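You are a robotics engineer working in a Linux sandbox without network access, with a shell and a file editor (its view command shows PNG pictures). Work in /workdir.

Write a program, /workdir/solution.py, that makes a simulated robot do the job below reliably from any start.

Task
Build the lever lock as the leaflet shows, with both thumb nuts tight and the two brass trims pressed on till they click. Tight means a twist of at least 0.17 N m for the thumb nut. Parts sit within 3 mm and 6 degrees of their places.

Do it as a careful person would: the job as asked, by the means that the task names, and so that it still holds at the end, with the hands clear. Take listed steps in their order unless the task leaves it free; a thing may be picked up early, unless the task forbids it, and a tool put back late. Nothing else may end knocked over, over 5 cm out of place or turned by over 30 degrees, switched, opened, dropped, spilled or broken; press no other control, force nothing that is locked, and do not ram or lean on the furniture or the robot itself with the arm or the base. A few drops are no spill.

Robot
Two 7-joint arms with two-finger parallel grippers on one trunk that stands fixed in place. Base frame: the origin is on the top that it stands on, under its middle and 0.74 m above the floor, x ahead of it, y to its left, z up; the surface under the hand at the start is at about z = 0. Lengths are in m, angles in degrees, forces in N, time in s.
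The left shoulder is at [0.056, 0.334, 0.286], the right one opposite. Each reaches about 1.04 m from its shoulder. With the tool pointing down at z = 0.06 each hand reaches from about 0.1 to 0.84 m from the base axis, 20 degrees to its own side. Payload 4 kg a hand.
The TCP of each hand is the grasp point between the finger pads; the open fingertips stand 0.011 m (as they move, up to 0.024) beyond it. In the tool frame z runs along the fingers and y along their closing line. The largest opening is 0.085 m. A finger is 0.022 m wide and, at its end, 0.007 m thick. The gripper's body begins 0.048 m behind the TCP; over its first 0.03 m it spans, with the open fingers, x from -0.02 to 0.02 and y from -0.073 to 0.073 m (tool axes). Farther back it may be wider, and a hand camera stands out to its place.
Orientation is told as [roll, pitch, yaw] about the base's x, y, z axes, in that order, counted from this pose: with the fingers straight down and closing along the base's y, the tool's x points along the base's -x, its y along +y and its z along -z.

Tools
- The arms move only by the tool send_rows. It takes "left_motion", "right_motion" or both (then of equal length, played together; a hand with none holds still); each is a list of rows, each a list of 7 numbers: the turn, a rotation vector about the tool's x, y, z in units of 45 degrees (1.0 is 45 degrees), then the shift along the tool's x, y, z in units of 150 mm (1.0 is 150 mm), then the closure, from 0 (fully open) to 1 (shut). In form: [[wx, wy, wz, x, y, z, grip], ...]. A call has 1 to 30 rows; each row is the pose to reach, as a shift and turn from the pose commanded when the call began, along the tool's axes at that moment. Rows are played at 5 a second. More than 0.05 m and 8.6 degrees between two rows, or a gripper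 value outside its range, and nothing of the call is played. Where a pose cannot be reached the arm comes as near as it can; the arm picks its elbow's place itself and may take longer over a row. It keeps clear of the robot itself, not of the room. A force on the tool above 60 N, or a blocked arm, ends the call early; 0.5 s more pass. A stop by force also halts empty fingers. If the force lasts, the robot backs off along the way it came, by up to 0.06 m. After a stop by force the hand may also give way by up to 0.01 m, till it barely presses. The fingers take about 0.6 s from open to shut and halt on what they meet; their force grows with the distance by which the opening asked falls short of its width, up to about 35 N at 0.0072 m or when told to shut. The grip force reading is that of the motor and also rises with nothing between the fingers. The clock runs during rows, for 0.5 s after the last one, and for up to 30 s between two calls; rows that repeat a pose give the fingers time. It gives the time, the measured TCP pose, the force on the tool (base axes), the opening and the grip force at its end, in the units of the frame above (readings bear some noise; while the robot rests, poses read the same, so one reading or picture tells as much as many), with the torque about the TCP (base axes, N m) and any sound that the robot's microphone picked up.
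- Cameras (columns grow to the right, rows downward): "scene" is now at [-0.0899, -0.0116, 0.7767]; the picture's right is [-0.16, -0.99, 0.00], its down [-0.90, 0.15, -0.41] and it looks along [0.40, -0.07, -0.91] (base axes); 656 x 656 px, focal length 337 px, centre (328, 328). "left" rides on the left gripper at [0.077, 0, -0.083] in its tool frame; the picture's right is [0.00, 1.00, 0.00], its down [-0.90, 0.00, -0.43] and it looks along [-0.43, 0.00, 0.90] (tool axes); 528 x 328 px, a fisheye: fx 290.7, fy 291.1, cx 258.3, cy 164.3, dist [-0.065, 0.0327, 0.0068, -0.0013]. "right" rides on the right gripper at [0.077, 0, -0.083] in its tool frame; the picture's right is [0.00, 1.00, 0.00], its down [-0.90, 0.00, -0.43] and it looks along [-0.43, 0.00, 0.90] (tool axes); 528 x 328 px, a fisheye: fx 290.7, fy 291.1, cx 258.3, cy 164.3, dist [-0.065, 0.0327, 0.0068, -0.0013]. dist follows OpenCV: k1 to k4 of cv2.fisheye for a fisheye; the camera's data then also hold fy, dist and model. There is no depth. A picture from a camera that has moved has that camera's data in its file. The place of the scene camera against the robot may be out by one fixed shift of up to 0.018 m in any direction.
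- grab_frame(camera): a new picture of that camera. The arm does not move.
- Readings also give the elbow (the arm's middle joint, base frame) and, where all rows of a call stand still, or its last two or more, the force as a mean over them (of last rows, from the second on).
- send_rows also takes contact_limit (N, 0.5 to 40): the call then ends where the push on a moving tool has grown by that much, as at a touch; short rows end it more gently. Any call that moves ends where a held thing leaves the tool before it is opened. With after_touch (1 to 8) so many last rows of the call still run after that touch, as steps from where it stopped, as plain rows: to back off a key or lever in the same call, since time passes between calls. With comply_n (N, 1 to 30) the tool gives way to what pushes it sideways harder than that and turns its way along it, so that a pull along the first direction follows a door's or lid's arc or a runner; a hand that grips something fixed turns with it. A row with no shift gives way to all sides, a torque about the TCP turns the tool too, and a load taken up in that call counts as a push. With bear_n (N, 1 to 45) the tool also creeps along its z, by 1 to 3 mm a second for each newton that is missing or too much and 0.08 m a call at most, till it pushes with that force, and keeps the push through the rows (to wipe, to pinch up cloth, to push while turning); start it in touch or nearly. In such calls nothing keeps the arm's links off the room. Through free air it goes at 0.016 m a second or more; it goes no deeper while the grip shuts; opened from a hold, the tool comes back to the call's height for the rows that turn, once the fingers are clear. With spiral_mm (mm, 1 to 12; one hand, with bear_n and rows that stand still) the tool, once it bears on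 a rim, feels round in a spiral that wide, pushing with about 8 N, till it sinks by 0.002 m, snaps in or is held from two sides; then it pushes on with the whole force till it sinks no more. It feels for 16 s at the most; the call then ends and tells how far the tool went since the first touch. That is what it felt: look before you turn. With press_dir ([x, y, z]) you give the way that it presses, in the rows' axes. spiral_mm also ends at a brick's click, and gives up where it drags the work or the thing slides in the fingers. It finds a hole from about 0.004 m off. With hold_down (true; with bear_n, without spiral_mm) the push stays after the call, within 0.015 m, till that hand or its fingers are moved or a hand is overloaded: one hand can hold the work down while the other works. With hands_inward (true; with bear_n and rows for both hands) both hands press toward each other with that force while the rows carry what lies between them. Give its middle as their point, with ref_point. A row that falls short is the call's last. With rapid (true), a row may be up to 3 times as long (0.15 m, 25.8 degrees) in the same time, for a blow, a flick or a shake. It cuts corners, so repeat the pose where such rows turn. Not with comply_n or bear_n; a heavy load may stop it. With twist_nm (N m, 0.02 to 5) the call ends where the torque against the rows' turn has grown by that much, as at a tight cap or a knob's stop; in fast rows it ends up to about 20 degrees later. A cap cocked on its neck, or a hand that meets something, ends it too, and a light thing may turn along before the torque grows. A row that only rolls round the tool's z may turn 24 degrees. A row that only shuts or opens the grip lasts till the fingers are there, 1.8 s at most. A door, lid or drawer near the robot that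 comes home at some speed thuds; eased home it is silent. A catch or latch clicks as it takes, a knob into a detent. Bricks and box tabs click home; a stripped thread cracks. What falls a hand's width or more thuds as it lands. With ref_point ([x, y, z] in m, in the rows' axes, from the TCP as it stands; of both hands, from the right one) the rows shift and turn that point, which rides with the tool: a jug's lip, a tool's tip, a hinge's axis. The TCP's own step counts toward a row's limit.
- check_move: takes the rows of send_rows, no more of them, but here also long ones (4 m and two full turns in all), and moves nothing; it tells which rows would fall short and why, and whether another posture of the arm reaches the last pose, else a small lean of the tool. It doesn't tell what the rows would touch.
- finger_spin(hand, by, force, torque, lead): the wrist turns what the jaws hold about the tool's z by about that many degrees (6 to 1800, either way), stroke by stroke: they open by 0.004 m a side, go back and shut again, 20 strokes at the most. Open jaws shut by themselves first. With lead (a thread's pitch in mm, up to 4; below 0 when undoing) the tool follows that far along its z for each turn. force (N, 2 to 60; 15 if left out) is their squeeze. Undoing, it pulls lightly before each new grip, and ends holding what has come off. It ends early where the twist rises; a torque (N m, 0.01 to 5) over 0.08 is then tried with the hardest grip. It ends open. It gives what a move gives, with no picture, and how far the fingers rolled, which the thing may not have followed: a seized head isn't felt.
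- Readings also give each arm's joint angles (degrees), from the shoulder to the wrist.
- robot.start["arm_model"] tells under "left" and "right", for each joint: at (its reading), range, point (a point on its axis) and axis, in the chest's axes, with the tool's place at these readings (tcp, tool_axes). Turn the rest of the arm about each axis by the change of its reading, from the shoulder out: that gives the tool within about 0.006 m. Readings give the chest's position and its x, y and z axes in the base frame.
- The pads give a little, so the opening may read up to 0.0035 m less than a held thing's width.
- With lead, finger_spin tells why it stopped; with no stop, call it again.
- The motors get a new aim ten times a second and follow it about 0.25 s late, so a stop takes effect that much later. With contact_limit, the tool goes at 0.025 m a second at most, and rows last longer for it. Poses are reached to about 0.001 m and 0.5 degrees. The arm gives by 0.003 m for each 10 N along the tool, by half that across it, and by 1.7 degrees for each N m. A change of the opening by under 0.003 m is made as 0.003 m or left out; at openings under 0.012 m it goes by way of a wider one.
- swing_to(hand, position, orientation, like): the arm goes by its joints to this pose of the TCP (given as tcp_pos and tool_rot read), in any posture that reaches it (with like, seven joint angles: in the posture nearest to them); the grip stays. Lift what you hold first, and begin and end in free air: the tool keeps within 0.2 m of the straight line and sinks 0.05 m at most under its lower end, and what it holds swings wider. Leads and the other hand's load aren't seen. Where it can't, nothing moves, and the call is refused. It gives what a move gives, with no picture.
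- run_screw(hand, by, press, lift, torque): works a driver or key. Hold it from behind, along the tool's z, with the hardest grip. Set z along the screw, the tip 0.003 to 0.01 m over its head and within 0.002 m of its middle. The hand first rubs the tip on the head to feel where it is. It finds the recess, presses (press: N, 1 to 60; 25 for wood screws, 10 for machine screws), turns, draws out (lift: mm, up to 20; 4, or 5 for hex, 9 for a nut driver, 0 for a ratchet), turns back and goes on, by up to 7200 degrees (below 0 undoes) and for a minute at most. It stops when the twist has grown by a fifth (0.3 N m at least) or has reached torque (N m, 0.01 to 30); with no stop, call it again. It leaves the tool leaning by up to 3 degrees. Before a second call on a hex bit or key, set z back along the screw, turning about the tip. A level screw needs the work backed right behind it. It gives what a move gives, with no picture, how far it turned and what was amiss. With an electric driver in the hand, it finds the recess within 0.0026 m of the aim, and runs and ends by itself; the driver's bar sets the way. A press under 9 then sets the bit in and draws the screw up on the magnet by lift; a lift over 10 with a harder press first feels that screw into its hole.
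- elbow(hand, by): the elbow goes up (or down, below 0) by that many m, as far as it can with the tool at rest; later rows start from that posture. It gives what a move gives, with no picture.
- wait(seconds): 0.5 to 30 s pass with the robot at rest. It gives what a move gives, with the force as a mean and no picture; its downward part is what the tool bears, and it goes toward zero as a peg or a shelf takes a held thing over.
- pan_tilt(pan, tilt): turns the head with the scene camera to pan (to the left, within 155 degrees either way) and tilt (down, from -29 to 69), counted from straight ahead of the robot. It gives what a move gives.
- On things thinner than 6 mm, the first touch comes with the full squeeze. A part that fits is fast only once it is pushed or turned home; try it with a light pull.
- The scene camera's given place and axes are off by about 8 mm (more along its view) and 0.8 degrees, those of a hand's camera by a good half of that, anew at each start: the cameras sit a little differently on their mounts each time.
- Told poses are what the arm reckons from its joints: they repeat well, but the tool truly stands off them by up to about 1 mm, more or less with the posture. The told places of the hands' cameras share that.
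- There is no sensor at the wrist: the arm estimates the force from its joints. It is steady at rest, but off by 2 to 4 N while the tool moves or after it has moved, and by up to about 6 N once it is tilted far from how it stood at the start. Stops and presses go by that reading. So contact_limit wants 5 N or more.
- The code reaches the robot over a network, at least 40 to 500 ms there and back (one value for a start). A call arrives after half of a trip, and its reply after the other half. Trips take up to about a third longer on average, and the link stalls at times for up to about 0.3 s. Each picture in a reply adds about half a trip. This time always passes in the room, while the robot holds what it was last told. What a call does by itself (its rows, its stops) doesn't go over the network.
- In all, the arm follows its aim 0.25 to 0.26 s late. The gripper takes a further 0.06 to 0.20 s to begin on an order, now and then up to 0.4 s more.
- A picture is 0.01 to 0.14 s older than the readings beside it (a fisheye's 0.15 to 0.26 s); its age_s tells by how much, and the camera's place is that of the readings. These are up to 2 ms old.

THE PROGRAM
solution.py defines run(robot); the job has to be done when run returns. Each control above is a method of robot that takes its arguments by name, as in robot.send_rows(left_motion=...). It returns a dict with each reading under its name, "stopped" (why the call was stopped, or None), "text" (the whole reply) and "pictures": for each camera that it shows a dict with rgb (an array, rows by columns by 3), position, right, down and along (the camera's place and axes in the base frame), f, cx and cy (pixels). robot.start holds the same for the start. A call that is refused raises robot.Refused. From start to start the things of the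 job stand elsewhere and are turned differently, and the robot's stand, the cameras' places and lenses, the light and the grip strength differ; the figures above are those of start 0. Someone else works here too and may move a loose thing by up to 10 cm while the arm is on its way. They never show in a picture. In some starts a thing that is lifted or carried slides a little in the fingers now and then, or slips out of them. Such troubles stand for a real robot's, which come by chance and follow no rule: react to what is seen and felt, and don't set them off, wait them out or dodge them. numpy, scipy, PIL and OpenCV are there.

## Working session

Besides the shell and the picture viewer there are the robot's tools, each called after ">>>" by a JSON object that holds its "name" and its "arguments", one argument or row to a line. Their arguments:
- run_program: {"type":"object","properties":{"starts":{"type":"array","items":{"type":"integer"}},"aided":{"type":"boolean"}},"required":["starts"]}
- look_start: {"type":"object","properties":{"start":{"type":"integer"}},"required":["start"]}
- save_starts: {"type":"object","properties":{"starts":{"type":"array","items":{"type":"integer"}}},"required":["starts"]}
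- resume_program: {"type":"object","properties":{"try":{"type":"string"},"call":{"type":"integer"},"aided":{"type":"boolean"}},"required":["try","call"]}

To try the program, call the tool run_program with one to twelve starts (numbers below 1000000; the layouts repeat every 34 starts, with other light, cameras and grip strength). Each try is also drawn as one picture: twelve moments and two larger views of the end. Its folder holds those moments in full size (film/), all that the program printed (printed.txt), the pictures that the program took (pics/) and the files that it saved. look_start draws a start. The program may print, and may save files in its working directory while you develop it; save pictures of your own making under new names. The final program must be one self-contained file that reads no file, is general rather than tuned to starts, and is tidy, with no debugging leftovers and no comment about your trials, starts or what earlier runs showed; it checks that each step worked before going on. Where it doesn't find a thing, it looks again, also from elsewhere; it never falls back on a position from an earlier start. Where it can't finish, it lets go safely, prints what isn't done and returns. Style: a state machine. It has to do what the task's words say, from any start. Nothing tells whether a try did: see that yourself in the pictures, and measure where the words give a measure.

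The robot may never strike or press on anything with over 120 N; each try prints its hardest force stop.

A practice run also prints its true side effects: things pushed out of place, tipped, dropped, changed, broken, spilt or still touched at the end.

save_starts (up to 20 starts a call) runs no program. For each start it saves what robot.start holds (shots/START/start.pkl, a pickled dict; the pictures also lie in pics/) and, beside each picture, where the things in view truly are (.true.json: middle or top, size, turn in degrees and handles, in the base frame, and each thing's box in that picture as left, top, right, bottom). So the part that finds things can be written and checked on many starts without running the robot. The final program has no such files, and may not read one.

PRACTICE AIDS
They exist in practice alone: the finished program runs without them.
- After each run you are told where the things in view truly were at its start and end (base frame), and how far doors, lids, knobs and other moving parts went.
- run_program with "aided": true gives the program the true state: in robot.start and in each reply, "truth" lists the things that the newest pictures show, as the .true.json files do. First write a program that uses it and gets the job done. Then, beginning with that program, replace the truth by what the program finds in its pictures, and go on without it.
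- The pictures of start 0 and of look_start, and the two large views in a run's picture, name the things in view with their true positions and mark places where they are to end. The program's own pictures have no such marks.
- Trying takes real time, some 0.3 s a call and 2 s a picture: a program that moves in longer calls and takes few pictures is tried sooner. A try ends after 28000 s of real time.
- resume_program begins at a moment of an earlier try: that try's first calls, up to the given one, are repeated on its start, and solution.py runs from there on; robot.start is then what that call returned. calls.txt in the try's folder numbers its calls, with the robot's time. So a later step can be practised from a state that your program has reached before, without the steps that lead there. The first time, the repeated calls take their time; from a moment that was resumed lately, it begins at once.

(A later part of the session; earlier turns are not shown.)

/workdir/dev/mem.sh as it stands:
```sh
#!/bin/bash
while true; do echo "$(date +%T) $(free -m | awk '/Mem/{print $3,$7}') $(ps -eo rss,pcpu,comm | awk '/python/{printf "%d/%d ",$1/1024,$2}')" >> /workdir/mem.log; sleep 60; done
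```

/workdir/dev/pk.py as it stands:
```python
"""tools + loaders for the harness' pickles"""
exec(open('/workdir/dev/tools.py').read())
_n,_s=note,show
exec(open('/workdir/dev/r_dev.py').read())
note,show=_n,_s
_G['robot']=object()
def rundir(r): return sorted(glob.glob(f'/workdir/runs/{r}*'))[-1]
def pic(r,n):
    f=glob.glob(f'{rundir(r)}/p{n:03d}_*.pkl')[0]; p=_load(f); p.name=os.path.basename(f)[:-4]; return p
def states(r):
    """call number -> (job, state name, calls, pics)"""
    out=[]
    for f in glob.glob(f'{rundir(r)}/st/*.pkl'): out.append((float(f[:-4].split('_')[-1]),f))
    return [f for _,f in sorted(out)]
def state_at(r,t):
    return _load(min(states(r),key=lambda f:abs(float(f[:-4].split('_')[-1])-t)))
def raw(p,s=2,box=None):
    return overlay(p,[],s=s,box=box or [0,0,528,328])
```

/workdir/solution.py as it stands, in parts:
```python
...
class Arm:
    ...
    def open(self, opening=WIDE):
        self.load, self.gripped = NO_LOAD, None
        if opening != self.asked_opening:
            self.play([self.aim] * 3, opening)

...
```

```bash
cd /workdir; awk '/^#22[3-9] /{p=1} /^#231 /{p=0} p' runs/043_start652/text.txt | grep -E "^#|stopped|right_tcp_pos|short|time_s" | cut -c1-220; sed -n 20,86p src/60_arm.py; sed -n 108,135p src/60_arm.py
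```

```text
#223 swing_to {'hand': 'right', 'position': [0.12622546710578764, 0.23161628708689377, 0.14], 'orientation': [-9.904124707451355e-07, 1.4782722120134304e-06, 12.683201897148914], 'like': [83.12623596950894, 42.8696465428
time_s: 440.9
right_tcp_pos: [0.1263, 0.2316, 0.1401]
#224 send_rows {}
time_s: 441.6
right_tcp_pos: [0.1262, 0.2313, 0.1357]
right hand out of reach, approached as far as the arm can: row 1 (row 1: the arm would meet the robot's body; short by 0.018 m and 0.0 degrees)
#225 grab_frame {'camera': 'right'}
#226 send_rows {}
time_s: 443.4
right_tcp_pos: [0.1263, 0.2314, 0.1348]
right hand out of reach, approached as far as the arm can: row 1 (row 1: the arm would meet the robot's body; short by 0.012 m and 0.0 degrees)
#227 send_rows {}
time_s: 444.1
right_tcp_pos: [0.1262, 0.2314, 0.1338]
right hand out of reach, approached as far as the arm can: row 1 (row 1: the arm would meet the robot's body; short by 0.004 m and 0.0 degrees)
#228 send_rows {'contact_limit': 6}
time_s: 445.1
right_tcp_pos: [0.1262, 0.2314, 0.1338]
right hand out of reach, approached as far as the arm can: row 2 (row 2: the arm would meet the robot's body; short by 0.004 m and 0.0 degrees)
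#229 send_rows {'contact_limit': 6}
time_s: 446.0
right_tcp_pos: [0.1262, 0.2314, 0.1338]
right hand out of reach, approached as far as the arm can: row 2 (row 2: the arm would meet the robot's body; short by 0.004 m and 0.0 degrees)
#230 send_rows {}
time_s: 447.4
right_tcp_pos: [0.1262, 0.2315, 0.1541]
    def tool(self):
        pose = shift(*self.read("tcp_pos") * 1000)
        pose[:3, :3] = Rotation.from_euler("xyz", self.read("tool_rot"), degrees=True).as_matrix()
        return pose @ DOWN

    @property
    def opening(self):
        return float(self.read("width")) * 1000

    @property
    def joints(self):
        return self.read("joint angles")

    @property
    def twist(self):
        """The torque round the upright on the hand, in N m: the mean of its reading and of what the arm's give tells."""
        return (self.read("wrist_torque")[2] + yaw_of(self.tool @ inverse(self.aim)) / 1.7) / 2

    @property
    def balls(self):
        return arm_balls(self.limb, self.joints, self.load)

    def play(self, poses, opening=None, **options):
        """Plays one row for each pose, with one opening or one for each; tells why the call was stopped, if it was."""
        openings = np.broadcast_to(self.asked_opening if opening is None else opening, len(poses))
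        self.asked_opening = float(openings[-1])
        steps = [inverse(self.aim) @ pose for pose in poses]
        rows = np.c_[[rotation_vector(step) / 45 for step in steps], [step[:3, 3] / 150 for step in steps],
                     np.clip(1 - openings / WIDE, 0, 1)].tolist()
        reply = self.cell.call("send_rows", **{f"{self.side}_motion": rows}, **options)
        stopped = reply["stopped"] or ("out of reach" in reply["text"] and "out of reach")
        if stopped and "row's line" in stopped:
            way = poses[-1][:3, 3] - self.aim[:3, 3]
            self.aim = between(self.aim, poses[-1], (self.tool[:3, 3] - self.aim[:3, 3]) @ way / (way @ way + 1e-9))
        else:
            self.aim = self.tool if stopped else poses[-1]
        self.check_grip(reply)
        return stopped

    def check_grip(self, reply):
        if self.gripped and ("left the tool" in (reply["stopped"] or "") or self.opening < 2):
            self.load, self.gripped = NO_LOAD, None
            raise Slipped(f"it slipped out of the {self.side} hand")
        if self.gripped and self.opening < self.gripped - 3.5:
            self.gripped = self.opening
            raise Trouble(f"it has turned in the {self.side} hand")

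    def move(self, target, opening=None, step=45.0, rest=0, **options):
        """Goes straight to the target, `step` mm a row."""
        start, change = self.aim, inverse(self.aim) @ target
        count = int(max(length(change[:3, 3]) / step, length(rotation_vector(change)) / 8)) + 1
        poses = [between(start, target, (row + 1) / count) for row in range(count)] + [target] * rest
        for first in range(0, len(poses), 30):
            stopped = self.play(poses[first:first + 30], opening, **options)
            if stopped:
                return stopped
        return None

    def feel(self, target, step=1.2):
        """Goes gently toward the target, until something stops it twice; tells whether it got there."""
        return any(not self.move(target, step=step, contact_limit=6) or length((self.aim - target)[:3, 3]) < 1.5 for _ in range(2))

    def open(self, opening=WIDE):
        self.load, self.gripped = NO_LOAD, None
        if opening != self.asked_opening:
            self.play([self.aim] * 3, opening)

            stopped = self.move(tool, step=15, contact_limit=15)
        else:
            stopped = reply["stopped"]
            self.aim = self.tool if stopped else tool
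            self.check_grip(reply)
        if stopped or length(self.tool[:3, 3] - tool[:3, 3]) > 15:
            raise Trouble(f"the {self.side} arm was stopped on its way")

    def rise(self):
        above = raised(self.aim, self.load)
        above = self.cell.room.aloft(above, self.load) if self.cell.room else above
        if above[2, 3] > self.aim[2, 3] + 3:
            self.move(above, step=25)

    def picture(self, frame):
        """The frame as a picture from this hand; the first ones with open fingers also place the camera."""
        if self.opening > WIDE - 0.6 and len(self.frames) < 8:
            mount, worth = measure_mount([*self.frames, frame], self.mount if self.frames else None)
            if worth > 0.62:
                self.mount, self.frames = mount, [*self.frames, frame]
        picture = Picture(frame, self.side, self.tool, self.opening)
        picture.pose = self.tool @ self.mount
        return picture

    def look(self):
        time.sleep(0.3)
        picture = self.picture(self.cell.call("grab_frame", camera=self.side)["pictures"][self.side])
        picture.balls = np.r_[self.balls[:12], self.cell.other(self).balls]
```

```bash
cd /workdir; awk '$1>=26 && $1<=75' runs/043_start645/log.txt | grep -v "~" | cut -c1-130 | head -50; echo; awk '$1>=160' runs/043_start645/log.txt | cut -c1-130; echo; awk '$1>=128 && $1<=150' runs/043_start646/log.txt | cut -c1-130; echo; grep -E "scan|examined|TROUBLE" runs/043_start643/log.txt | cut -c1-200
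```

```text
26 99s scan 7 5 ['spring']
26 99s cpu 30.33
26 99s >> choose 0
26 99s FORCED no plan
26 99s no plan False
26 99s >> choose 0
26 99s >> examine 0
32 107s identify [0.67 0.74]
32 107s examined 0.74 [539.61 15.58 6.36] [-0.66 -1.24 -0.04] 0.00 [83.31 39.48]
32 107s >> choose 0
32 107s FORCED no plan
32 107s no plan knob
32 107s >> choose 0
32 107s plan knob left 0.09 False 0.00 0.00 0.06 0.02 36 0.00
32 107s >> approach 0
36 122s close look 0.86 [0.00 0.58 0.00] [0.00 -0.00 -2.23] 0
36 122s >> grasp 0
39 129s down [0.11 -0.12 -0.07] 46 46.40
40 131s closed 35.50 36 [0.90 -0.80 2.30]
41 132s >> carry 0
50 142s >> insert 0
53 146s insert [0.59 -0.32 0.30] [-1.00 -0.50 5.50]
53 146s >> release 0
57 152s >> choose 0
57 152s plan spring left 7.56 True 0.00 0.00 0.02 6.09 12.80 0.00
57 152s >> approach 0
61 157s close look 0.72 [0.41 0.03 0.00] [-0.00 -0.00 -0.32] 2
61 157s >> grasp 0
64 163s down [0.31 -0.00 0.14] 22.80 22.40
65 165s closed 13.10 12.80 [0.10 -1.50 1.60]
66 166s >> carry 0
72 175s >> align 0
73 175s coil 0.50 0.94
73 175s held [0.75 0.47 0.45 0.45]
73 175s align 0.76 [-0.11 -0.35 0.31] held [-0.31 -0.11 0.05] [0.01 -0.27 0.04]
73 175s >> insert 0

161 349s INJECT follower mid [-20.87 37.80 67.40]
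163 352s TROUBLE carry it slipped out of the right hand
163 352s >> note_slip 3
165 355s >> choose 3
165 355s >> examine 3
172 364s identify [0.12 0.67]
172 364s examined 0.67 [381.78 -3.46 23.60] [-7.73 -34.99 -25.70] 90.41 [54.76 166.42]
172 364s >> choose 3
172 364s plan follower left 2.37 False 2.05 55.00 0.29 7.27 21.80 35.00
172 364s >> approach 3
177 378s close look 0.75 [-0.07 -0.00 -0.11] [-0.00 0.04 0.00] 2
177 378s >> grasp 3
181 386s down [-0.09 0.26 4.96] 31.80 31.70
181 386s closed 31.70 21.80
181 386s TROUBLE grasp the fingers met something beside it
181 386s >> recover 3
183 389s >> choose 3
183 389s >> examine 3
190 399s identify [0.75 0.86]
190 399s examined 0.86 [371.00 -8.10 33.16] [-10.79 -4.77 9.56] 89.38 [64.63 126.49]
190 399s >> choose 3
190 399s plan follower right 7.73 False 14.77 55.00 2.09 5.85 22.00 54.60
190 399s >> approach 3
195 416s close look 0.70 [0.07 -0.42 0.09] [-0.41 -0.07 -0.00] 2
195 416s >> grasp 3
198 422s down [-0.17 0.29 -0.13] 26.50 25.90
199 424s closed 22.10 22.00 [-0.10 0.60 0.60]
200 425s >> carry 3
210 440s >> insert 3
213 445s insert [-0.23 0.10 0.04] [1.60 1.60 7.50]
213 445s >> release 3
218 452s >> choose 3
218 452s >> examine 3
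227 465s identify [0.18 0.88]
227 465s examined 0.88 [383.15 -238.82 10.28] [13.31 -11.73 -11.30] 90.29 [240.04 119.45]
227 465s >> choose 3
227 465s plan follower left 25.58 False 8.46 0.00 1.02 0.04 21.80 92.00
227 465s cpu 205.73
227 465s >> approach 3

128 299s INJECT snib mid [-18.07 85.70 67.00]
130 302s TROUBLE carry it slipped out of the left hand
130 302s >> note_slip 2
132 305s >> choose 2
132 305s >> examine 2
139 315s identify [0.05 0.18 0.19]
139 315s examined 0.19 [351.96 -38.28 56.88] [-26.26 54.99 29.07] 6.92 [175.86 88.32]
139 315s cpu 9.05
139 315s >> seek 2
139 315s >> choose 2
139 315s >> examine 2
147 336s identify [0.61 0.68]
147 336s examined 0.68 [454.48 -121.68 17.69] [0.36 0.07 -0.12] 0.28 [205.38 175.66]
147 336s >> choose 2
147 336s plan snib right 2.32 True 4.73 5.00 0.75 0.77 28.00 0.00
147 336s >> approach 2

4 44s scan 635 158 ['lever board', 'spring', 'snib', 'follower', 'yellow lever', 'sleeve', 'oval trim', 'round trim']
6 58s scan 477 203 ['lever board', 'spring', 'yellow lever', 'sleeve']
8 67s scan 274 85 ['lever board', 'spring', 'yellow lever', 'sleeve']
10 71s scan 189 73 ['lever board', 'spring', 'sleeve']
12 77s scan 116 50 []
```

```bash
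cd /workdir; python dev/final.py && cp solution.py dev/final_v14.py && grep -n -i "note(\|show(\|pickle\|open(\|/workdir" solution.py | grep -v "\.open(\|def open"
rm -rf runs/043_*/st; rm -f mem.log; (setsid timeout 6000 dev/mem.sh >/dev/null 2>&1 &)
```

```text
undefined: set()
unused: []
unread attrs: []
2949 lines; longest 145 over 130: 11 over 120: 85
```

>>> {"name": "run_program", "arguments": {
  "starts": [658,659,660,661,662,663,664,665,666,667]
}}

```text
start 658: the program ran to its end; ended at 1413 s after 716 calls; force stops 0; side effects: none; picture: runs/044_start658/film.png
truly, at the start (base frame, m): latch bolt middle [0.142, 0.069, 0.009], turned -87.0 degrees; latch spring middle [0.692, 0.225, 0.007], turned -147.0 degrees; latch follower middle [0.041, -0.114, 0.011], turned 103.0 degrees; snib slide middle [0.206, -0.094, 0.01], turned -116.0 degrees; dead bolt middle [0.279, -0.087, 0.012], turned 73.0 degrees; red lever plate middle [0.383, 0.177, 0.018], turned 10.0 degrees; blue lever plate middle [0.485, 0.139, 0.018], turned 10.0 degrees; yellow lever plate middle [0.29, 0.161, 0.018], turned 10.0 degrees; green lever plate middle [0.3, 0.106, 0.018], turned 10.0 degrees; purple lever plate middle [0.392, 0.122, 0.018], turned 10.0 degrees; key barrel middle [0.295, -0.204, 0.011], turned 133.0 degrees; spacer sleeve middle [0.733, 0.04, 0.013], turned -13.0 degrees; spacer sleeve middle [0.372, -0.1, 0.013], turned -154.0 degrees; clear lock plate middle [0.632, -0.105, 0.009], turned 99.0 degrees; spindle knob middle [0.75, 0.194, 0.034], turned -155.0 degrees; lever key middle [0.598, 0.163, 0.044], turned -1.0 degrees
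truly, at the end (base frame, m): latch bolt middle [0.377, 0.024, 0.031], turned 0.0 degrees; latch spring middle [0.46, 0.028, 0.029], turned 180.0 degrees; latch follower middle [0.436, -0.004, 0.033], turned 0.0 degrees; snib slide middle [0.485, -0.039, 0.032], turned 1.0 degrees; dead bolt middle [0.365, -0.015, 0.034], turned 0.0 degrees; green lever plate middle [0.383, -0.015, 0.04], turned 0.0 degrees; purple lever plate middle [0.383, -0.015, 0.044], turned -1.0 degrees; key barrel middle [0.388, -0.041, 0.033], turned 0.0 degrees; spacer sleeve middle [0.47, 0.005, 0.035], turned -173.0 degrees; clear lock plate middle [0.411, -0.007, 0.056], turned 0.0 degrees; spindle knob middle [0.439, -0.014, 0.059], turned -180.0 degrees; lever key middle [0.389, -0.041, 0.058], turned 0.0 degrees; thumb nut middle [0.47, 0.005, 0.058], turned 129.0 degrees; thumb nut middle [0.354, -0.047, 0.058], turned 92.0 degrees; knob rose middle [0.439, -0.015, 0.055], turned 162.0 degrees; keyhole shield middle [0.389, -0.045, 0.055], turned -3.0 degrees
The lock is built.

start 659: the program ran to its end; ended at 1494 s after 720 calls; force stops 0; side effects: none; picture: runs/044_start659/film.png
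truly, at the start (base frame, m): latch bolt middle [0.209, 0.486, 0.009], turned 153.0 degrees; latch spring middle [0.38, -0.025, 0.007], turned 22.0 degrees; latch follower middle [0.237, 0.301, 0.011], turned 171.0 degrees; snib slide middle [0.081, 0.237, 0.01], turned 114.0 degrees; dead bolt middle [0.349, 0.314, 0.012], turned -4.0 degrees; red lever plate middle [0.382, 0.129, 0.018], turned -90.0 degrees; blue lever plate middle [0.327, 0.035, 0.018], turned -90.0 degrees; yellow lever plate middle [0.382, 0.223, 0.018], turned -90.0 degrees; green lever plate middle [0.326, 0.223, 0.018], turned -90.0 degrees; purple lever plate middle [0.326, 0.129, 0.018], turned -90.0 degrees; key barrel middle [0.263, 0.363, 0.011], turned -67.0 degrees; spacer sleeve middle [0.021, 0.083, 0.013], turned -117.0 degrees; spacer sleeve middle [0.384, -0.092, 0.021], turned -43.0 degrees; clear lock plate middle [0.154, -0.175, 0.009], turned -90.0 degrees; spindle knob middle [0.476, -0.17, 0.034], turned -29.0 degrees; lever key middle [0.364, -0.121, 0.044], turned -90.0 degrees
truly, at the end (base frame, m): latch bolt middle [0.224, 0.123, 0.031], turned -90.0 degrees; latch spring middle [0.228, 0.039, 0.029], turned -90.0 degrees; latch follower middle [0.195, 0.065, 0.033], turned -90.0 degrees; snib slide middle [0.162, 0.015, 0.032], turned -90.0 degrees; dead bolt middle [0.185, 0.136, 0.034], turned -90.0 degrees; red lever plate middle [0.186, 0.117, 0.028], turned -90.0 degrees; blue lever plate middle [0.185, 0.117, 0.032], turned -90.0 degrees; yellow lever plate middle [0.185, 0.118, 0.036], turned -90.0 degrees; green lever plate middle [0.185, 0.117, 0.04], turned -90.0 degrees; purple lever plate middle [0.185, 0.117, 0.044], turned -90.0 degrees; key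 barrel middle [0.159, 0.112, 0.033], turned -90.0 degrees; spacer sleeve middle [0.205, 0.03, 0.035], turned -126.0 degrees; spacer sleeve middle [0.153, 0.147, 0.035], turned -16.0 degrees; clear lock plate middle [0.194, 0.091, 0.056], turned -90.0 degrees; spindle knob middle [0.185, 0.062, 0.059], turned 0.0 degrees; lever key middle [0.159, 0.112, 0.058], turned -90.0 degrees
The lock is built.

start 660: the program ran to its end; ended at 1695 s after 818 calls; force stops 0; side effects: none; picture: runs/044_start660/film.png
truly, at the start (base frame, m): latch bolt middle [0.588, 0.573, 0.009], turned 140.0 degrees; latch spring middle [0.486, 0.227, 0.015], turned 40.0 degrees; latch follower middle [0.261, 0.709, 0.011], turned -55.0 degrees; snib slide middle [0.189, 0.405, 0.01], turned -126.0 degrees; dead bolt middle [0.32, 0.544, 0.012], turned 90.0 degrees; red lever plate middle [0.488, 0.292, 0.018], turned -94.0 degrees; blue lever plate middle [0.425, 0.203, 0.018], turned -94.0 degrees; yellow lever plate middle [0.494, 0.386, 0.018], turned -94.0 degrees; green lever plate middle [0.438, 0.39, 0.018], turned -94.0 degrees; purple lever plate middle [0.432, 0.296, 0.018], turned -94.0 degrees; key barrel middle [0.177, 0.515, 0.011], turned 162.0 degrees; spacer sleeve middle [0.425, -0.014, 0.021], turned 26.0 degrees; spacer sleeve middle [0.398, 0.083, 0.007], turned -13.0 degrees; clear lock plate middle [0.178, 0.063, 0.009], turned -150.0 degrees; spindle knob middle [0.544, -0.015, 0.034], turned -32.0 degrees; lever key middle [0.423, 0.027, 0.044], turned -103.0 degrees
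truly, at the end (base frame, m): latch bolt middle [0.324, 0.322, 0.031], turned -90.0 degrees; latch spring middle [0.328, 0.239, 0.029], turned 90.0 degrees; latch follower middle [0.295, 0.264, 0.033], turned -90.0 degrees; snib slide middle [0.262, 0.215, 0.032], turned -91.0 degrees; dead bolt middle [0.285, 0.335, 0.034], turned -90.0 degrees; green lever plate middle [0.285, 0.317, 0.04], turned -90.0 degrees; purple lever plate middle [0.285, 0.318, 0.044], turned -90.0 degrees; key barrel middle [0.259, 0.312, 0.033], turned -91.0 degrees; spacer sleeve middle [0.253, 0.346, 0.035], turned 33.0 degrees; spacer sleeve middle [0.305, 0.23, 0.035], turned 0.0 degrees; clear lock plate middle [0.293, 0.289, 0.056], turned -90.0 degrees; spindle knob middle [0.285, 0.261, 0.059], turned -1.0 degrees; lever key middle [0.259, 0.312, 0.058], turned -91.0 degrees; thumb nut middle [0.305, 0.23, 0.058], turned 53.0 degrees; thumb nut middle [0.253, 0.346, 0.058], turned 19.0 degrees; knob rose middle [0.285, 0.261, 0.055], turned -179.0 degrees
The lock is built.

start 661: the program ran to its end; ended at 1839 s after 906 calls; force stops 0; side effects: none; picture: runs/044_start661/film.png
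truly, at the start (base frame, m): latch bolt middle [0.209, 0.197, 0.009], turned 4.0 degrees; latch spring middle [0.243, -0.145, 0.007], turned 13.0 degrees; latch follower middle [0.162, 0.364, 0.011], turned -95.0 degrees; snib slide middle [0.343, 0.336, 0.01], turned -11.0 degrees; dead bolt middle [0.236, 0.256, 0.012], turned 0.0 degrees; red lever plate middle [0.393, 0.153, 0.018], turned -92.0 degrees; blue lever plate middle [0.334, 0.061, 0.018], turned -92.0 degrees; yellow lever plate middle [0.396, 0.247, 0.018], turned -92.0 degrees; green lever plate middle [0.34, 0.249, 0.018], turned -92.0 degrees; purple lever plate middle [0.337, 0.155, 0.018], turned -92.0 degrees; key barrel middle [0.082, 0.486, 0.011], turned 79.0 degrees; spacer sleeve middle [0.344, -0.106, 0.021], turned -118.0 degrees; spacer sleeve middle [0.436, -0.228, 0.013], turned 116.0 degrees; clear lock plate middle [0.055, -0.189, 0.009], turned -12.0 degrees; spindle knob middle [0.211, -0.242, 0.034], turned -15.0 degrees; lever key middle [0.37, -0.06, 0.044], turned -86.0 degrees
truly, at the end (base frame, m): latch bolt middle [0.224, 0.123, 0.031], turned -90.0 degrees; latch spring middle [0.228, 0.04, 0.029], turned -90.0 degrees; latch follower middle [0.195, 0.066, 0.033], turned -90.0 degrees; snib slide middle [0.161, 0.015, 0.032], turned -89.0 degrees; dead bolt middle [0.186, 0.136, 0.034], turned -90.0 degrees; red lever plate middle [0.185, 0.118, 0.028], turned -90.0 degrees; blue lever plate middle [0.185, 0.118, 0.032], turned -90.0 degrees; yellow lever plate middle [0.186, 0.118, 0.036], turned -90.0 degrees; green lever plate middle [0.185, 0.117, 0.04], turned -90.0 degrees; purple lever plate middle [0.185, 0.118, 0.044], turned -90.0 degrees; key barrel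 middle [0.159, 0.112, 0.033], turned -90.0 degrees; spacer sleeve middle [0.205, 0.03, 0.035], turned -179.0 degrees; spacer sleeve middle [0.153, 0.146, 0.035], turned 167.0 degrees; clear lock plate middle [0.194, 0.09, 0.056], turned -90.0 degrees; spindle knob middle [0.185, 0.063, 0.059], turned 0.0 degrees; lever key middle [0.158, 0.113, 0.058], turned -91.0 degrees
spring: the fingers did not close on it
The lock is built.

start 662: the program ran to its end; ended at 1888 s after 795 calls; force stops 0; side effects: none; picture: runs/044_start662/film.png
truly, at the start (base frame, m): latch bolt middle [0.027, 0.609, 0.009], turned -77.0 degrees; latch spring middle [0.277, 0.238, 0.007], turned -156.0 degrees; latch follower middle [0.235, 0.605, 0.011], turned -137.0 degrees; snib slide middle [0.157, 0.506, 0.01], turned -143.0 degrees; dead bolt middle [0.327, 0.562, 0.012], turned 9.0 degrees; red lever plate middle [0.425, 0.343, 0.018], turned -88.0 degrees; blue lever plate middle [0.373, 0.247, 0.018], turned -88.0 degrees; yellow lever plate middle [0.421, 0.437, 0.018], turned -88.0 degrees; green lever plate middle [0.365, 0.435, 0.018], turned -88.0 degrees; purple lever plate middle [0.369, 0.341, 0.018], turned -88.0 degrees; key barrel middle [0.294, 0.452, 0.011], turned -18.0 degrees; spacer sleeve middle [0.115, 0.246, 0.013], turned 104.0 degrees; spacer sleeve middle [0.363, 0.177, 0.013], turned 100.0 degrees; clear lock plate middle [0.233, 0.101, 0.009], turned -67.0 degrees; spindle knob middle [0.432, -0.01, 0.034], turned -164.0 degrees; lever key middle [0.421, 0.135, 0.044], turned -90.0 degrees
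truly, at the end (base frame, m): latch bolt middle [0.274, 0.372, 0.031], turned -91.0 degrees; latch spring middle [0.278, 0.29, 0.029], turned -90.0 degrees; latch follower middle [0.244, 0.314, 0.033], turned -90.0 degrees; snib slide middle [0.212, 0.265, 0.032], turned -90.0 degrees; dead bolt middle [0.235, 0.385, 0.034], turned -90.0 degrees; blue lever plate middle [0.235, 0.367, 0.032], turned -90.0 degrees; yellow lever plate middle [0.235, 0.367, 0.036], turned -90.0 degrees; green lever plate middle [0.235, 0.367, 0.04], turned -90.0 degrees; purple lever plate middle [0.235, 0.368, 0.044], turned -90.0 degrees; key barrel middle [0.209, 0.362, 0.033], turned -90.0 degrees; spacer sleeve middle [0.255, 0.28, 0.035], turned 82.0 degrees; spacer sleeve middle [0.203, 0.396, 0.035], turned 117.0 degrees; clear lock plate middle [0.243, 0.339, 0.056], turned -90.0 degrees; spindle knob middle [0.234, 0.311, 0.059], turned 180.0 degrees; lever key middle [0.207, 0.362, 0.058], turned -90.0 degrees; thumb nut middle [0.255, 0.28, 0.058], turned -49.0 degrees
The lock is built.

start 663: the program ran to its end; ended at 1703 s after 733 calls; force stops 0; side effects: none; picture: runs/044_start663/film.png
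truly, at the start (base frame, m): latch bolt middle [0.097, 0.645, 0.009], turned 160.0 degrees; latch spring middle [0.186, 0.308, 0.007], turned 70.0 degrees; latch follower middle [0.38, 0.671, 0.011], turned 100.0 degrees; snib slide middle [0.254, 0.568, 0.01], turned -91.0 degrees; dead bolt middle [0.365, 0.606, 0.012], turned 162.0 degrees; red lever plate middle [0.491, 0.393, 0.018], turned -90.0 degrees; blue lever plate middle [0.435, 0.299, 0.018], turned -90.0 degrees; yellow lever plate middle [0.49, 0.487, 0.018], turned -90.0 degrees; green lever plate middle [0.434, 0.487, 0.018], turned -90.0 degrees; purple lever plate middle [0.435, 0.393, 0.018], turned -90.0 degrees; key barrel middle [0.22, 0.521, 0.011], turned -155.0 degrees; spacer sleeve middle [0.381, 0.204, 0.013], turned -147.0 degrees; spacer sleeve middle [0.249, 0.268, 0.013], turned -122.0 degrees; clear lock plate middle [0.223, 0.125, 0.009], turned 104.0 degrees; spindle knob middle [0.335, 0.262, 0.034], turned 173.0 degrees; lever key middle [0.476, 0.122, 0.044], turned -101.0 degrees
truly, at the end (base frame, m): latch bolt middle [0.325, 0.423, 0.031], turned -90.0 degrees; latch spring middle [0.328, 0.34, 0.029], turned 90.0 degrees; latch follower middle [0.294, 0.364, 0.033], turned -90.0 degrees; snib slide middle [0.262, 0.315, 0.032], turned -90.0 degrees; dead bolt middle [0.286, 0.436, 0.034], turned -90.0 degrees; red lever plate middle [0.285, 0.418, 0.028], turned -90.0 degrees; yellow lever plate middle [0.285, 0.418, 0.036], turned -90.0 degrees; green lever plate middle [0.285, 0.417, 0.04], turned -90.0 degrees; purple lever plate middle [0.285, 0.418, 0.044], turned -90.0 degrees; key barrel middle [0.26, 0.411, 0.033], turned -90.0 degrees; spacer sleeve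 middle [0.254, 0.446, 0.035], turned -150.0 degrees; spacer sleeve middle [0.305, 0.33, 0.035], turned -86.0 degrees; clear lock plate middle [0.293, 0.389, 0.056], turned -90.0 degrees; spindle knob middle [0.284, 0.361, 0.059], turned -90.0 degrees; lever key middle [0.259, 0.412, 0.058], turned -91.0 degrees; thumb nut middle [0.253, 0.446, 0.058], turned 39.0 degrees
The lock is built.

start 664: the program ran to its end; ended at 2146 s after 967 calls; force stops 1, the hardest at 60 N; side effects: none; picture: runs/044_start664/film.png
truly, at the start (base frame, m): latch bolt middle [0.239, 0.304, 0.009], turned 36.0 degrees; latch spring middle [0.508, -0.19, 0.007], turned 87.0 degrees; latch follower middle [0.411, 0.294, 0.011], turned -124.0 degrees; snib slide middle [0.062, 0.206, 0.01], turned -145.0 degrees; dead bolt middle [0.157, 0.093, 0.012], turned 8.0 degrees; red lever plate middle [0.478, -0.114, 0.018], turned -94.0 degrees; blue lever plate middle [0.415, -0.203, 0.018], turned -94.0 degrees; yellow lever plate middle [0.485, -0.02, 0.018], turned -94.0 degrees; green lever plate middle [0.429, -0.016, 0.018], turned -94.0 degrees; purple lever plate middle [0.422, -0.11, 0.018], turned -94.0 degrees; key barrel middle [0.462, 0.184, 0.011], turned -71.0 degrees; spacer sleeve middle [0.142, -0.347, 0.013], turned -45.0 degrees; spacer sleeve middle [0.434, -0.36, 0.021], turned 83.0 degrees; clear lock plate middle [0.294, -0.344, 0.009], turned -91.0 degrees; spindle knob middle [0.547, -0.427, 0.034], turned 27.0 degrees; lever key middle [0.47, -0.327, 0.044], turned -95.0 degrees
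truly, at the end (base frame, m): latch bolt middle [0.324, -0.078, 0.031], turned -90.0 degrees; latch spring middle [0.327, -0.161, 0.029], turned 90.0 degrees; latch follower middle [0.294, -0.135, 0.033], turned -90.0 degrees; snib slide middle [0.261, -0.185, 0.032], turned -89.0 degrees; dead bolt middle [0.285, -0.065, 0.034], turned -90.0 degrees; blue lever plate middle [0.285, -0.083, 0.032], turned -92.0 degrees; yellow lever plate middle [0.285, -0.083, 0.036], turned -90.0 degrees; green lever plate middle [0.285, -0.083, 0.04], turned -90.0 degrees; purple lever plate middle [0.285, -0.083, 0.044], turned -90.0 degrees; key barrel middle [0.258, -0.089, 0.033], turned -90.0 degrees; spacer sleeve middle [0.304, -0.17, 0.035], turned -78.0 degrees; spacer sleeve middle [0.253, -0.054, 0.035], turned 129.0 degrees; clear lock plate middle [0.292, -0.111, 0.056], turned -90.0 degrees; spindle knob middle [0.284, -0.139, 0.059], turned 90.0 degrees; lever key middle [0.257, -0.089, 0.058], turned -90.0 degrees; thumb nut middle [0.253, -0.054, 0.058], turned -129.0 degrees
yellow lever: it slipped out of the left hand
yellow lever: it slipped out of the left hand
purple lever: it slipped out of the left hand
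sleeve: it slipped out of the right hand
The lock is built.

start 665: the program ran to its end; ended at 1705 s after 736 calls; force stops 0; side effects: none; picture: runs/044_start665/film.png
truly, at the start (base frame, m): latch bolt middle [0.495, 0.768, 0.009], turned -86.0 degrees; latch spring middle [0.338, 0.52, 0.007], turned -53.0 degrees; latch follower middle [0.142, 0.389, 0.011], turned 101.0 degrees; snib slide middle [0.5, 0.636, 0.01], turned 64.0 degrees; dead bolt middle [0.283, 0.796, 0.012], turned -2.0 degrees; red lever plate middle [0.479, 0.408, 0.018], turned -85.0 degrees; blue lever plate middle [0.43, 0.31, 0.018], turned -85.0 degrees; yellow lever plate middle [0.471, 0.502, 0.018], turned -85.0 degrees; green lever plate middle [0.416, 0.498, 0.018], turned -85.0 degrees; purple lever plate middle [0.423, 0.404, 0.018], turned -85.0 degrees; key barrel middle [0.191, 0.43, 0.011], turned -74.0 degrees; spacer sleeve middle [0.256, 0.259, 0.013], turned -129.0 degrees; spacer sleeve middle [0.431, 0.21, 0.013], turned 14.0 degrees; clear lock plate middle [0.229, 0.091, 0.009], turned 161.0 degrees; spindle knob middle [0.213, 0.21, 0.034], turned -85.0 degrees; lever key middle [0.474, 0.141, 0.044], turned -84.0 degrees
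truly, at the end (base frame, m): latch bolt middle [0.324, 0.422, 0.031], turned -90.0 degrees; latch spring middle [0.328, 0.339, 0.029], turned 90.0 degrees; latch follower middle [0.295, 0.365, 0.033], turned -90.0 degrees; snib slide middle [0.261, 0.315, 0.032], turned -90.0 degrees; dead bolt middle [0.285, 0.435, 0.034], turned -90.0 degrees; red lever plate middle [0.285, 0.417, 0.028], turned -90.0 degrees; blue lever plate middle [0.285, 0.418, 0.032], turned -90.0 degrees; yellow lever plate middle [0.286, 0.418, 0.036], turned -90.0 degrees; green lever plate middle [0.286, 0.417, 0.04], turned -90.0 degrees; purple lever plate middle [0.286, 0.417, 0.044], turned -90.0 degrees; key barrel middle [0.26, 0.411, 0.033], turned -91.0 degrees; spacer sleeve middle [0.305, 0.33, 0.035], turned -121.0 degrees; spacer sleeve middle [0.253, 0.446, 0.035], turned 32.0 degrees; clear lock plate middle [0.293, 0.389, 0.056], turned -90.0 degrees; spindle knob middle [0.285, 0.361, 0.059], turned 0.0 degrees; lever key middle [0.26, 0.411, 0.058], turned -91.0 degrees
follower: the fingers did not close on it
The lock is built.

start 666: the program ran to its end; ended at 1617 s after 700 calls; force stops 0; side effects: none; picture: runs/044_start666/film.png
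truly, at the start (base frame, m): latch bolt middle [0.159, 0.025, 0.009], turned 6.0 degrees; latch spring middle [0.49, 0.222, 0.007], turned -8.0 degrees; latch follower middle [0.458, -0.179, 0.011], turned -137.0 degrees; snib slide middle [0.139, -0.077, 0.01], turned -123.0 degrees; dead bolt middle [0.071, 0.168, 0.012], turned 102.0 degrees; red lever plate middle [0.384, 0.179, 0.018], turned -8.0 degrees; blue lever plate middle [0.469, 0.11, 0.018], turned -8.0 degrees; yellow lever plate middle [0.291, 0.192, 0.018], turned -8.0 degrees; green lever plate middle [0.283, 0.137, 0.018], turned -8.0 degrees; purple lever plate middle [0.376, 0.123, 0.018], turned -8.0 degrees; key barrel middle [0.559, 0.002, 0.011], turned 8.0 degrees; spacer sleeve middle [0.729, 0.07, 0.013], turned -80.0 degrees; spacer sleeve middle [0.723, 0.126, 0.013], turned 154.0 degrees; clear lock plate middle [0.649, -0.166, 0.009], turned 28.0 degrees; spindle knob middle [0.66, 0.252, 0.034], turned 90.0 degrees; lever key middle [0.606, 0.159, 0.044], turned -3.0 degrees
truly, at the end (base frame, m): latch bolt middle [0.378, 0.024, 0.031], turned 0.0 degrees; latch spring middle [0.46, 0.028, 0.029], turned 0.0 degrees; latch follower middle [0.435, -0.005, 0.033], turned 0.0 degrees; snib slide middle [0.485, -0.039, 0.032], turned -1.0 degrees; dead bolt middle [0.365, -0.015, 0.034], turned 0.0 degrees; green lever plate middle [0.383, -0.015, 0.04], turned 0.0 degrees; purple lever plate middle [0.383, -0.015, 0.044], turned -1.0 degrees; key barrel middle [0.389, -0.041, 0.033], turned 0.0 degrees; spacer sleeve middle [0.47, 0.005, 0.035], turned -66.0 degrees; clear lock plate middle [0.411, -0.007, 0.056], turned 0.0 degrees; spindle knob middle [0.438, -0.015,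 0.059], turned 90.0 degrees; lever key middle [0.389, -0.042, 0.058], turned 2.0 degrees; thumb nut middle [0.354, -0.047, 0.058], turned 115.0 degrees; thumb nut middle [0.47, 0.005, 0.058], turned 87.0 degrees; knob rose middle [0.439, -0.015, 0.055], turned 104.0 degrees; keyhole shield middle [0.389, -0.045, 0.055], turned -2.0 degrees
The lock is built.

start 667: the program ran to its end; ended at 1387 s after 737 calls; force stops 0; side effects: none; picture: runs/044_start667/film.png
truly, at the start (base frame, m): latch bolt middle [0.323, 0.568, 0.009], turned 89.0 degrees; latch spring middle [0.498, 0.607, 0.007], turned -41.0 degrees; latch follower middle [0.23, 0.768, 0.011], turned 5.0 degrees; snib slide middle [0.172, 0.645, 0.01], turned 10.0 degrees; dead bolt middle [-0.001, 0.578, 0.012], turned 156.0 degrees; red lever plate middle [0.484, 0.38, 0.018], turned -91.0 degrees; blue lever plate middle [0.426, 0.287, 0.018], turned -91.0 degrees; yellow lever plate middle [0.486, 0.474, 0.018], turned -91.0 degrees; green lever plate middle [0.43, 0.475, 0.018], turned -91.0 degrees; purple lever plate middle [0.428, 0.381, 0.018], turned -91.0 degrees; key barrel middle [0.383, 0.66, 0.011], turned 60.0 degrees; spacer sleeve middle [0.19, 0.336, 0.013], turned -78.0 degrees; spacer sleeve middle [0.114, 0.198, 0.013], turned -91.0 degrees; clear lock plate middle [0.29, 0.179, 0.009], turned -86.0 degrees; spindle knob middle [0.58, 0.123, 0.034], turned -93.0 degrees; lever key middle [0.463, 0.175, 0.044], turned -87.0 degrees
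truly, at the end (base frame, m): latch bolt middle [0.324, 0.422, 0.031], turned -90.0 degrees; latch spring middle [0.328, 0.34, 0.029], turned 90.0 degrees; latch follower middle [0.295, 0.364, 0.033], turned -90.0 degrees; snib slide middle [0.261, 0.315, 0.032], turned -90.0 degrees; dead bolt middle [0.286, 0.435, 0.034], turned -90.0 degrees; red lever plate middle [0.286, 0.418, 0.028], turned -90.0 degrees; yellow lever plate middle [0.286, 0.417, 0.036], turned -90.0 degrees; green lever plate middle [0.285, 0.417, 0.04], turned -90.0 degrees; purple lever plate middle [0.286, 0.418, 0.044], turned -90.0 degrees; key barrel middle [0.259, 0.412, 0.033], turned -90.0 degrees; spacer sleeve middle [0.305, 0.33, 0.035], turned -34.0 degrees; spacer sleeve middle [0.253, 0.446, 0.035], turned -61.0 degrees; clear lock plate middle [0.294, 0.389, 0.056], turned -90.0 degrees; spindle knob middle [0.285, 0.361, 0.059], turned 0.0 degrees; lever key middle [0.259, 0.412, 0.058], turned -89.0 degrees; thumb nut middle [0.253, 0.446, 0.058], turned -23.0 degrees
The lock is built.
```

```bash
cd /workdir; pkill -f dev/mem.sh; cmp solution.py dev/final_v14.py && echo "solution.py is the clean v14"; for r in runs/044_*; do cmp -s $r/solution.py solution.py || echo "differs $r"; done; sort -k2 -n mem.log | tail -2; ls runs/044_start664 runs/044_start664/film; python -c "
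from PIL import Image
print(Image.open('runs/044_start664/film.png').size)"; head -3 runs/044_start664/calls.txt | cut -c1-200; grep -n -i "force\|stop" runs/044_start664/calls.txt | grep -v contact_limit | cut -c1-200 | head; cat dev/v_last.py; cat m.py
```

```text
solution.py is the clean v14
runs/044_start664:
calls.txt
film
film.png
pics
printed.txt
solution.py

runs/044_start664/film:
00_0s.png
01_74s.png
02_130s.png
03_206s.png
04_325s.png
05_500s.png
06_766s.png
07_943s.png
08_1162s.png
09_1445s.png
10_1777s.png
11_2146s.png
(1280, 1000)
1 15.9 s swing_to
2 16.6 s grab_frame
3 28.1 s swing_to
exec(open('/workdir/dev/pk.py').read())
ims=[]
for r in sys.argv[1:]:
    fs=sorted(glob.glob(f'{rundir(r)}/p*_examine.pkl')); job=_load(states(r)[-1])[0]
    for f in fs[-2:]:
        p=_load(f); p.name=r[-3:]+' '+os.path.basename(f)[:4]
        ims.append(rectify(p,job.bench.case@shift(z=32),-95,95,-70,70,res=0.42,grid=0))
tile(ims,'v/m.png',4)
import sys,cv2,numpy as np
# m.py cols scale files... -> v/m.png
cols,s=int(sys.argv[1]),float(sys.argv[2]); ims=[]
for f in sys.argv[3:]:
    i=cv2.imread(f); i=cv2.resize(i,None,fx=s,fy=s,interpolation=cv2.INTER_AREA if s<1 else cv2.INTER_CUBIC); cv2.putText(i,f[-28:],(3,14),0,0.5,(0,255,255),1); ims.append(i)
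h=max(i.shape[0] for i in ims); w=max(i.shape[1] for i in ims)
ims=[cv2.copyMakeBorder(i,0,h-i.shape[0],0,w-i.shape[1],0) for i in ims]
while len(ims)%cols: ims.append(ims[0]*0)
cv2.imwrite('/workdir/v/m.png',np.vstack([np.hstack(ims[i:i+cols]) for i in range(0,len(ims),cols)]))sort: cannot read: mem.log: No such file or directory
```

View /workdir/runs/044_start664/film.png

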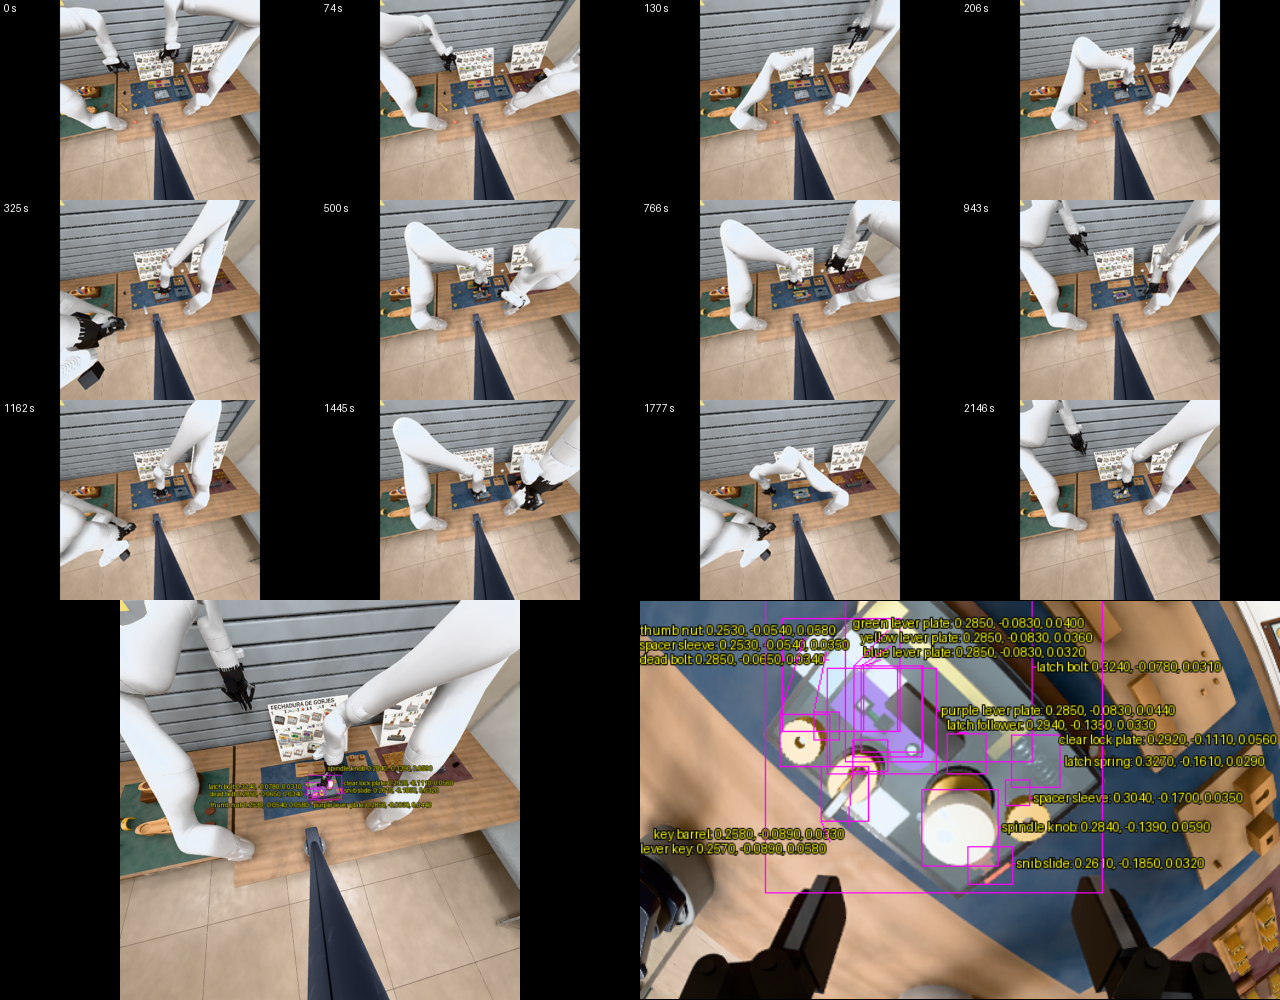

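```bash
cd /workdir; python - <<'EOF'
import cv2,glob,os,numpy as np
ims=[]
for r in sorted(glob.glob('runs/044_start*')):
    f=sorted((f for f in glob.glob(r+'/pics/*.png') if 'scene' not in f),key=lambda f:int(os.path.basename(f).split('_')[0]))[-1]
    i=cv2.imread(f)[:, 70:460]; i=cv2.resize(i,None,fx=1.25,fy=1.25,interpolation=cv2.INTER_CUBIC)
    cv2.putText(i,r[-3:]+' '+os.path.basename(f),(3,16),0,0.55,(0,255,255),2); ims.append(i)
ims+=[ims[0]*0]*2
cv2.imwrite('v/m.png',np.vstack([np.hstack(ims[k:k+4]) for k in (0,4,8)]))
EOF
for r in runs/044_start*; do echo "$(basename $r): $(tr '\n' '|' < $r/printed.txt)"; done; awk '{print $4}' runs/044_start664/calls.txt | sort | uniq -c; grep -v -E " s (swing_to|grab_frame|send_rows)$" runs/044_start664/calls.txt | cut -c1-200 | head -20
```

```text
044_start658: The lock is built.|
044_start659: The lock is built.|
044_start660: The lock is built.|
044_start661: spring: the fingers did not close on it|The lock is built.|
044_start662: The lock is built.|
044_start663: The lock is built.|
044_start664: yellow lever: it slipped out of the left hand|yellow lever: it slipped out of the left hand|purple lever: it slipped out of the left hand|sleeve: it slipped out of the right hand|The lock is built.|
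044_start665: follower: the fingers did not close on it|The lock is built.|
044_start666: The lock is built.|
044_start667: The lock is built.|
     96 grab_frame
    563 send_rows
    308 swing_to
```

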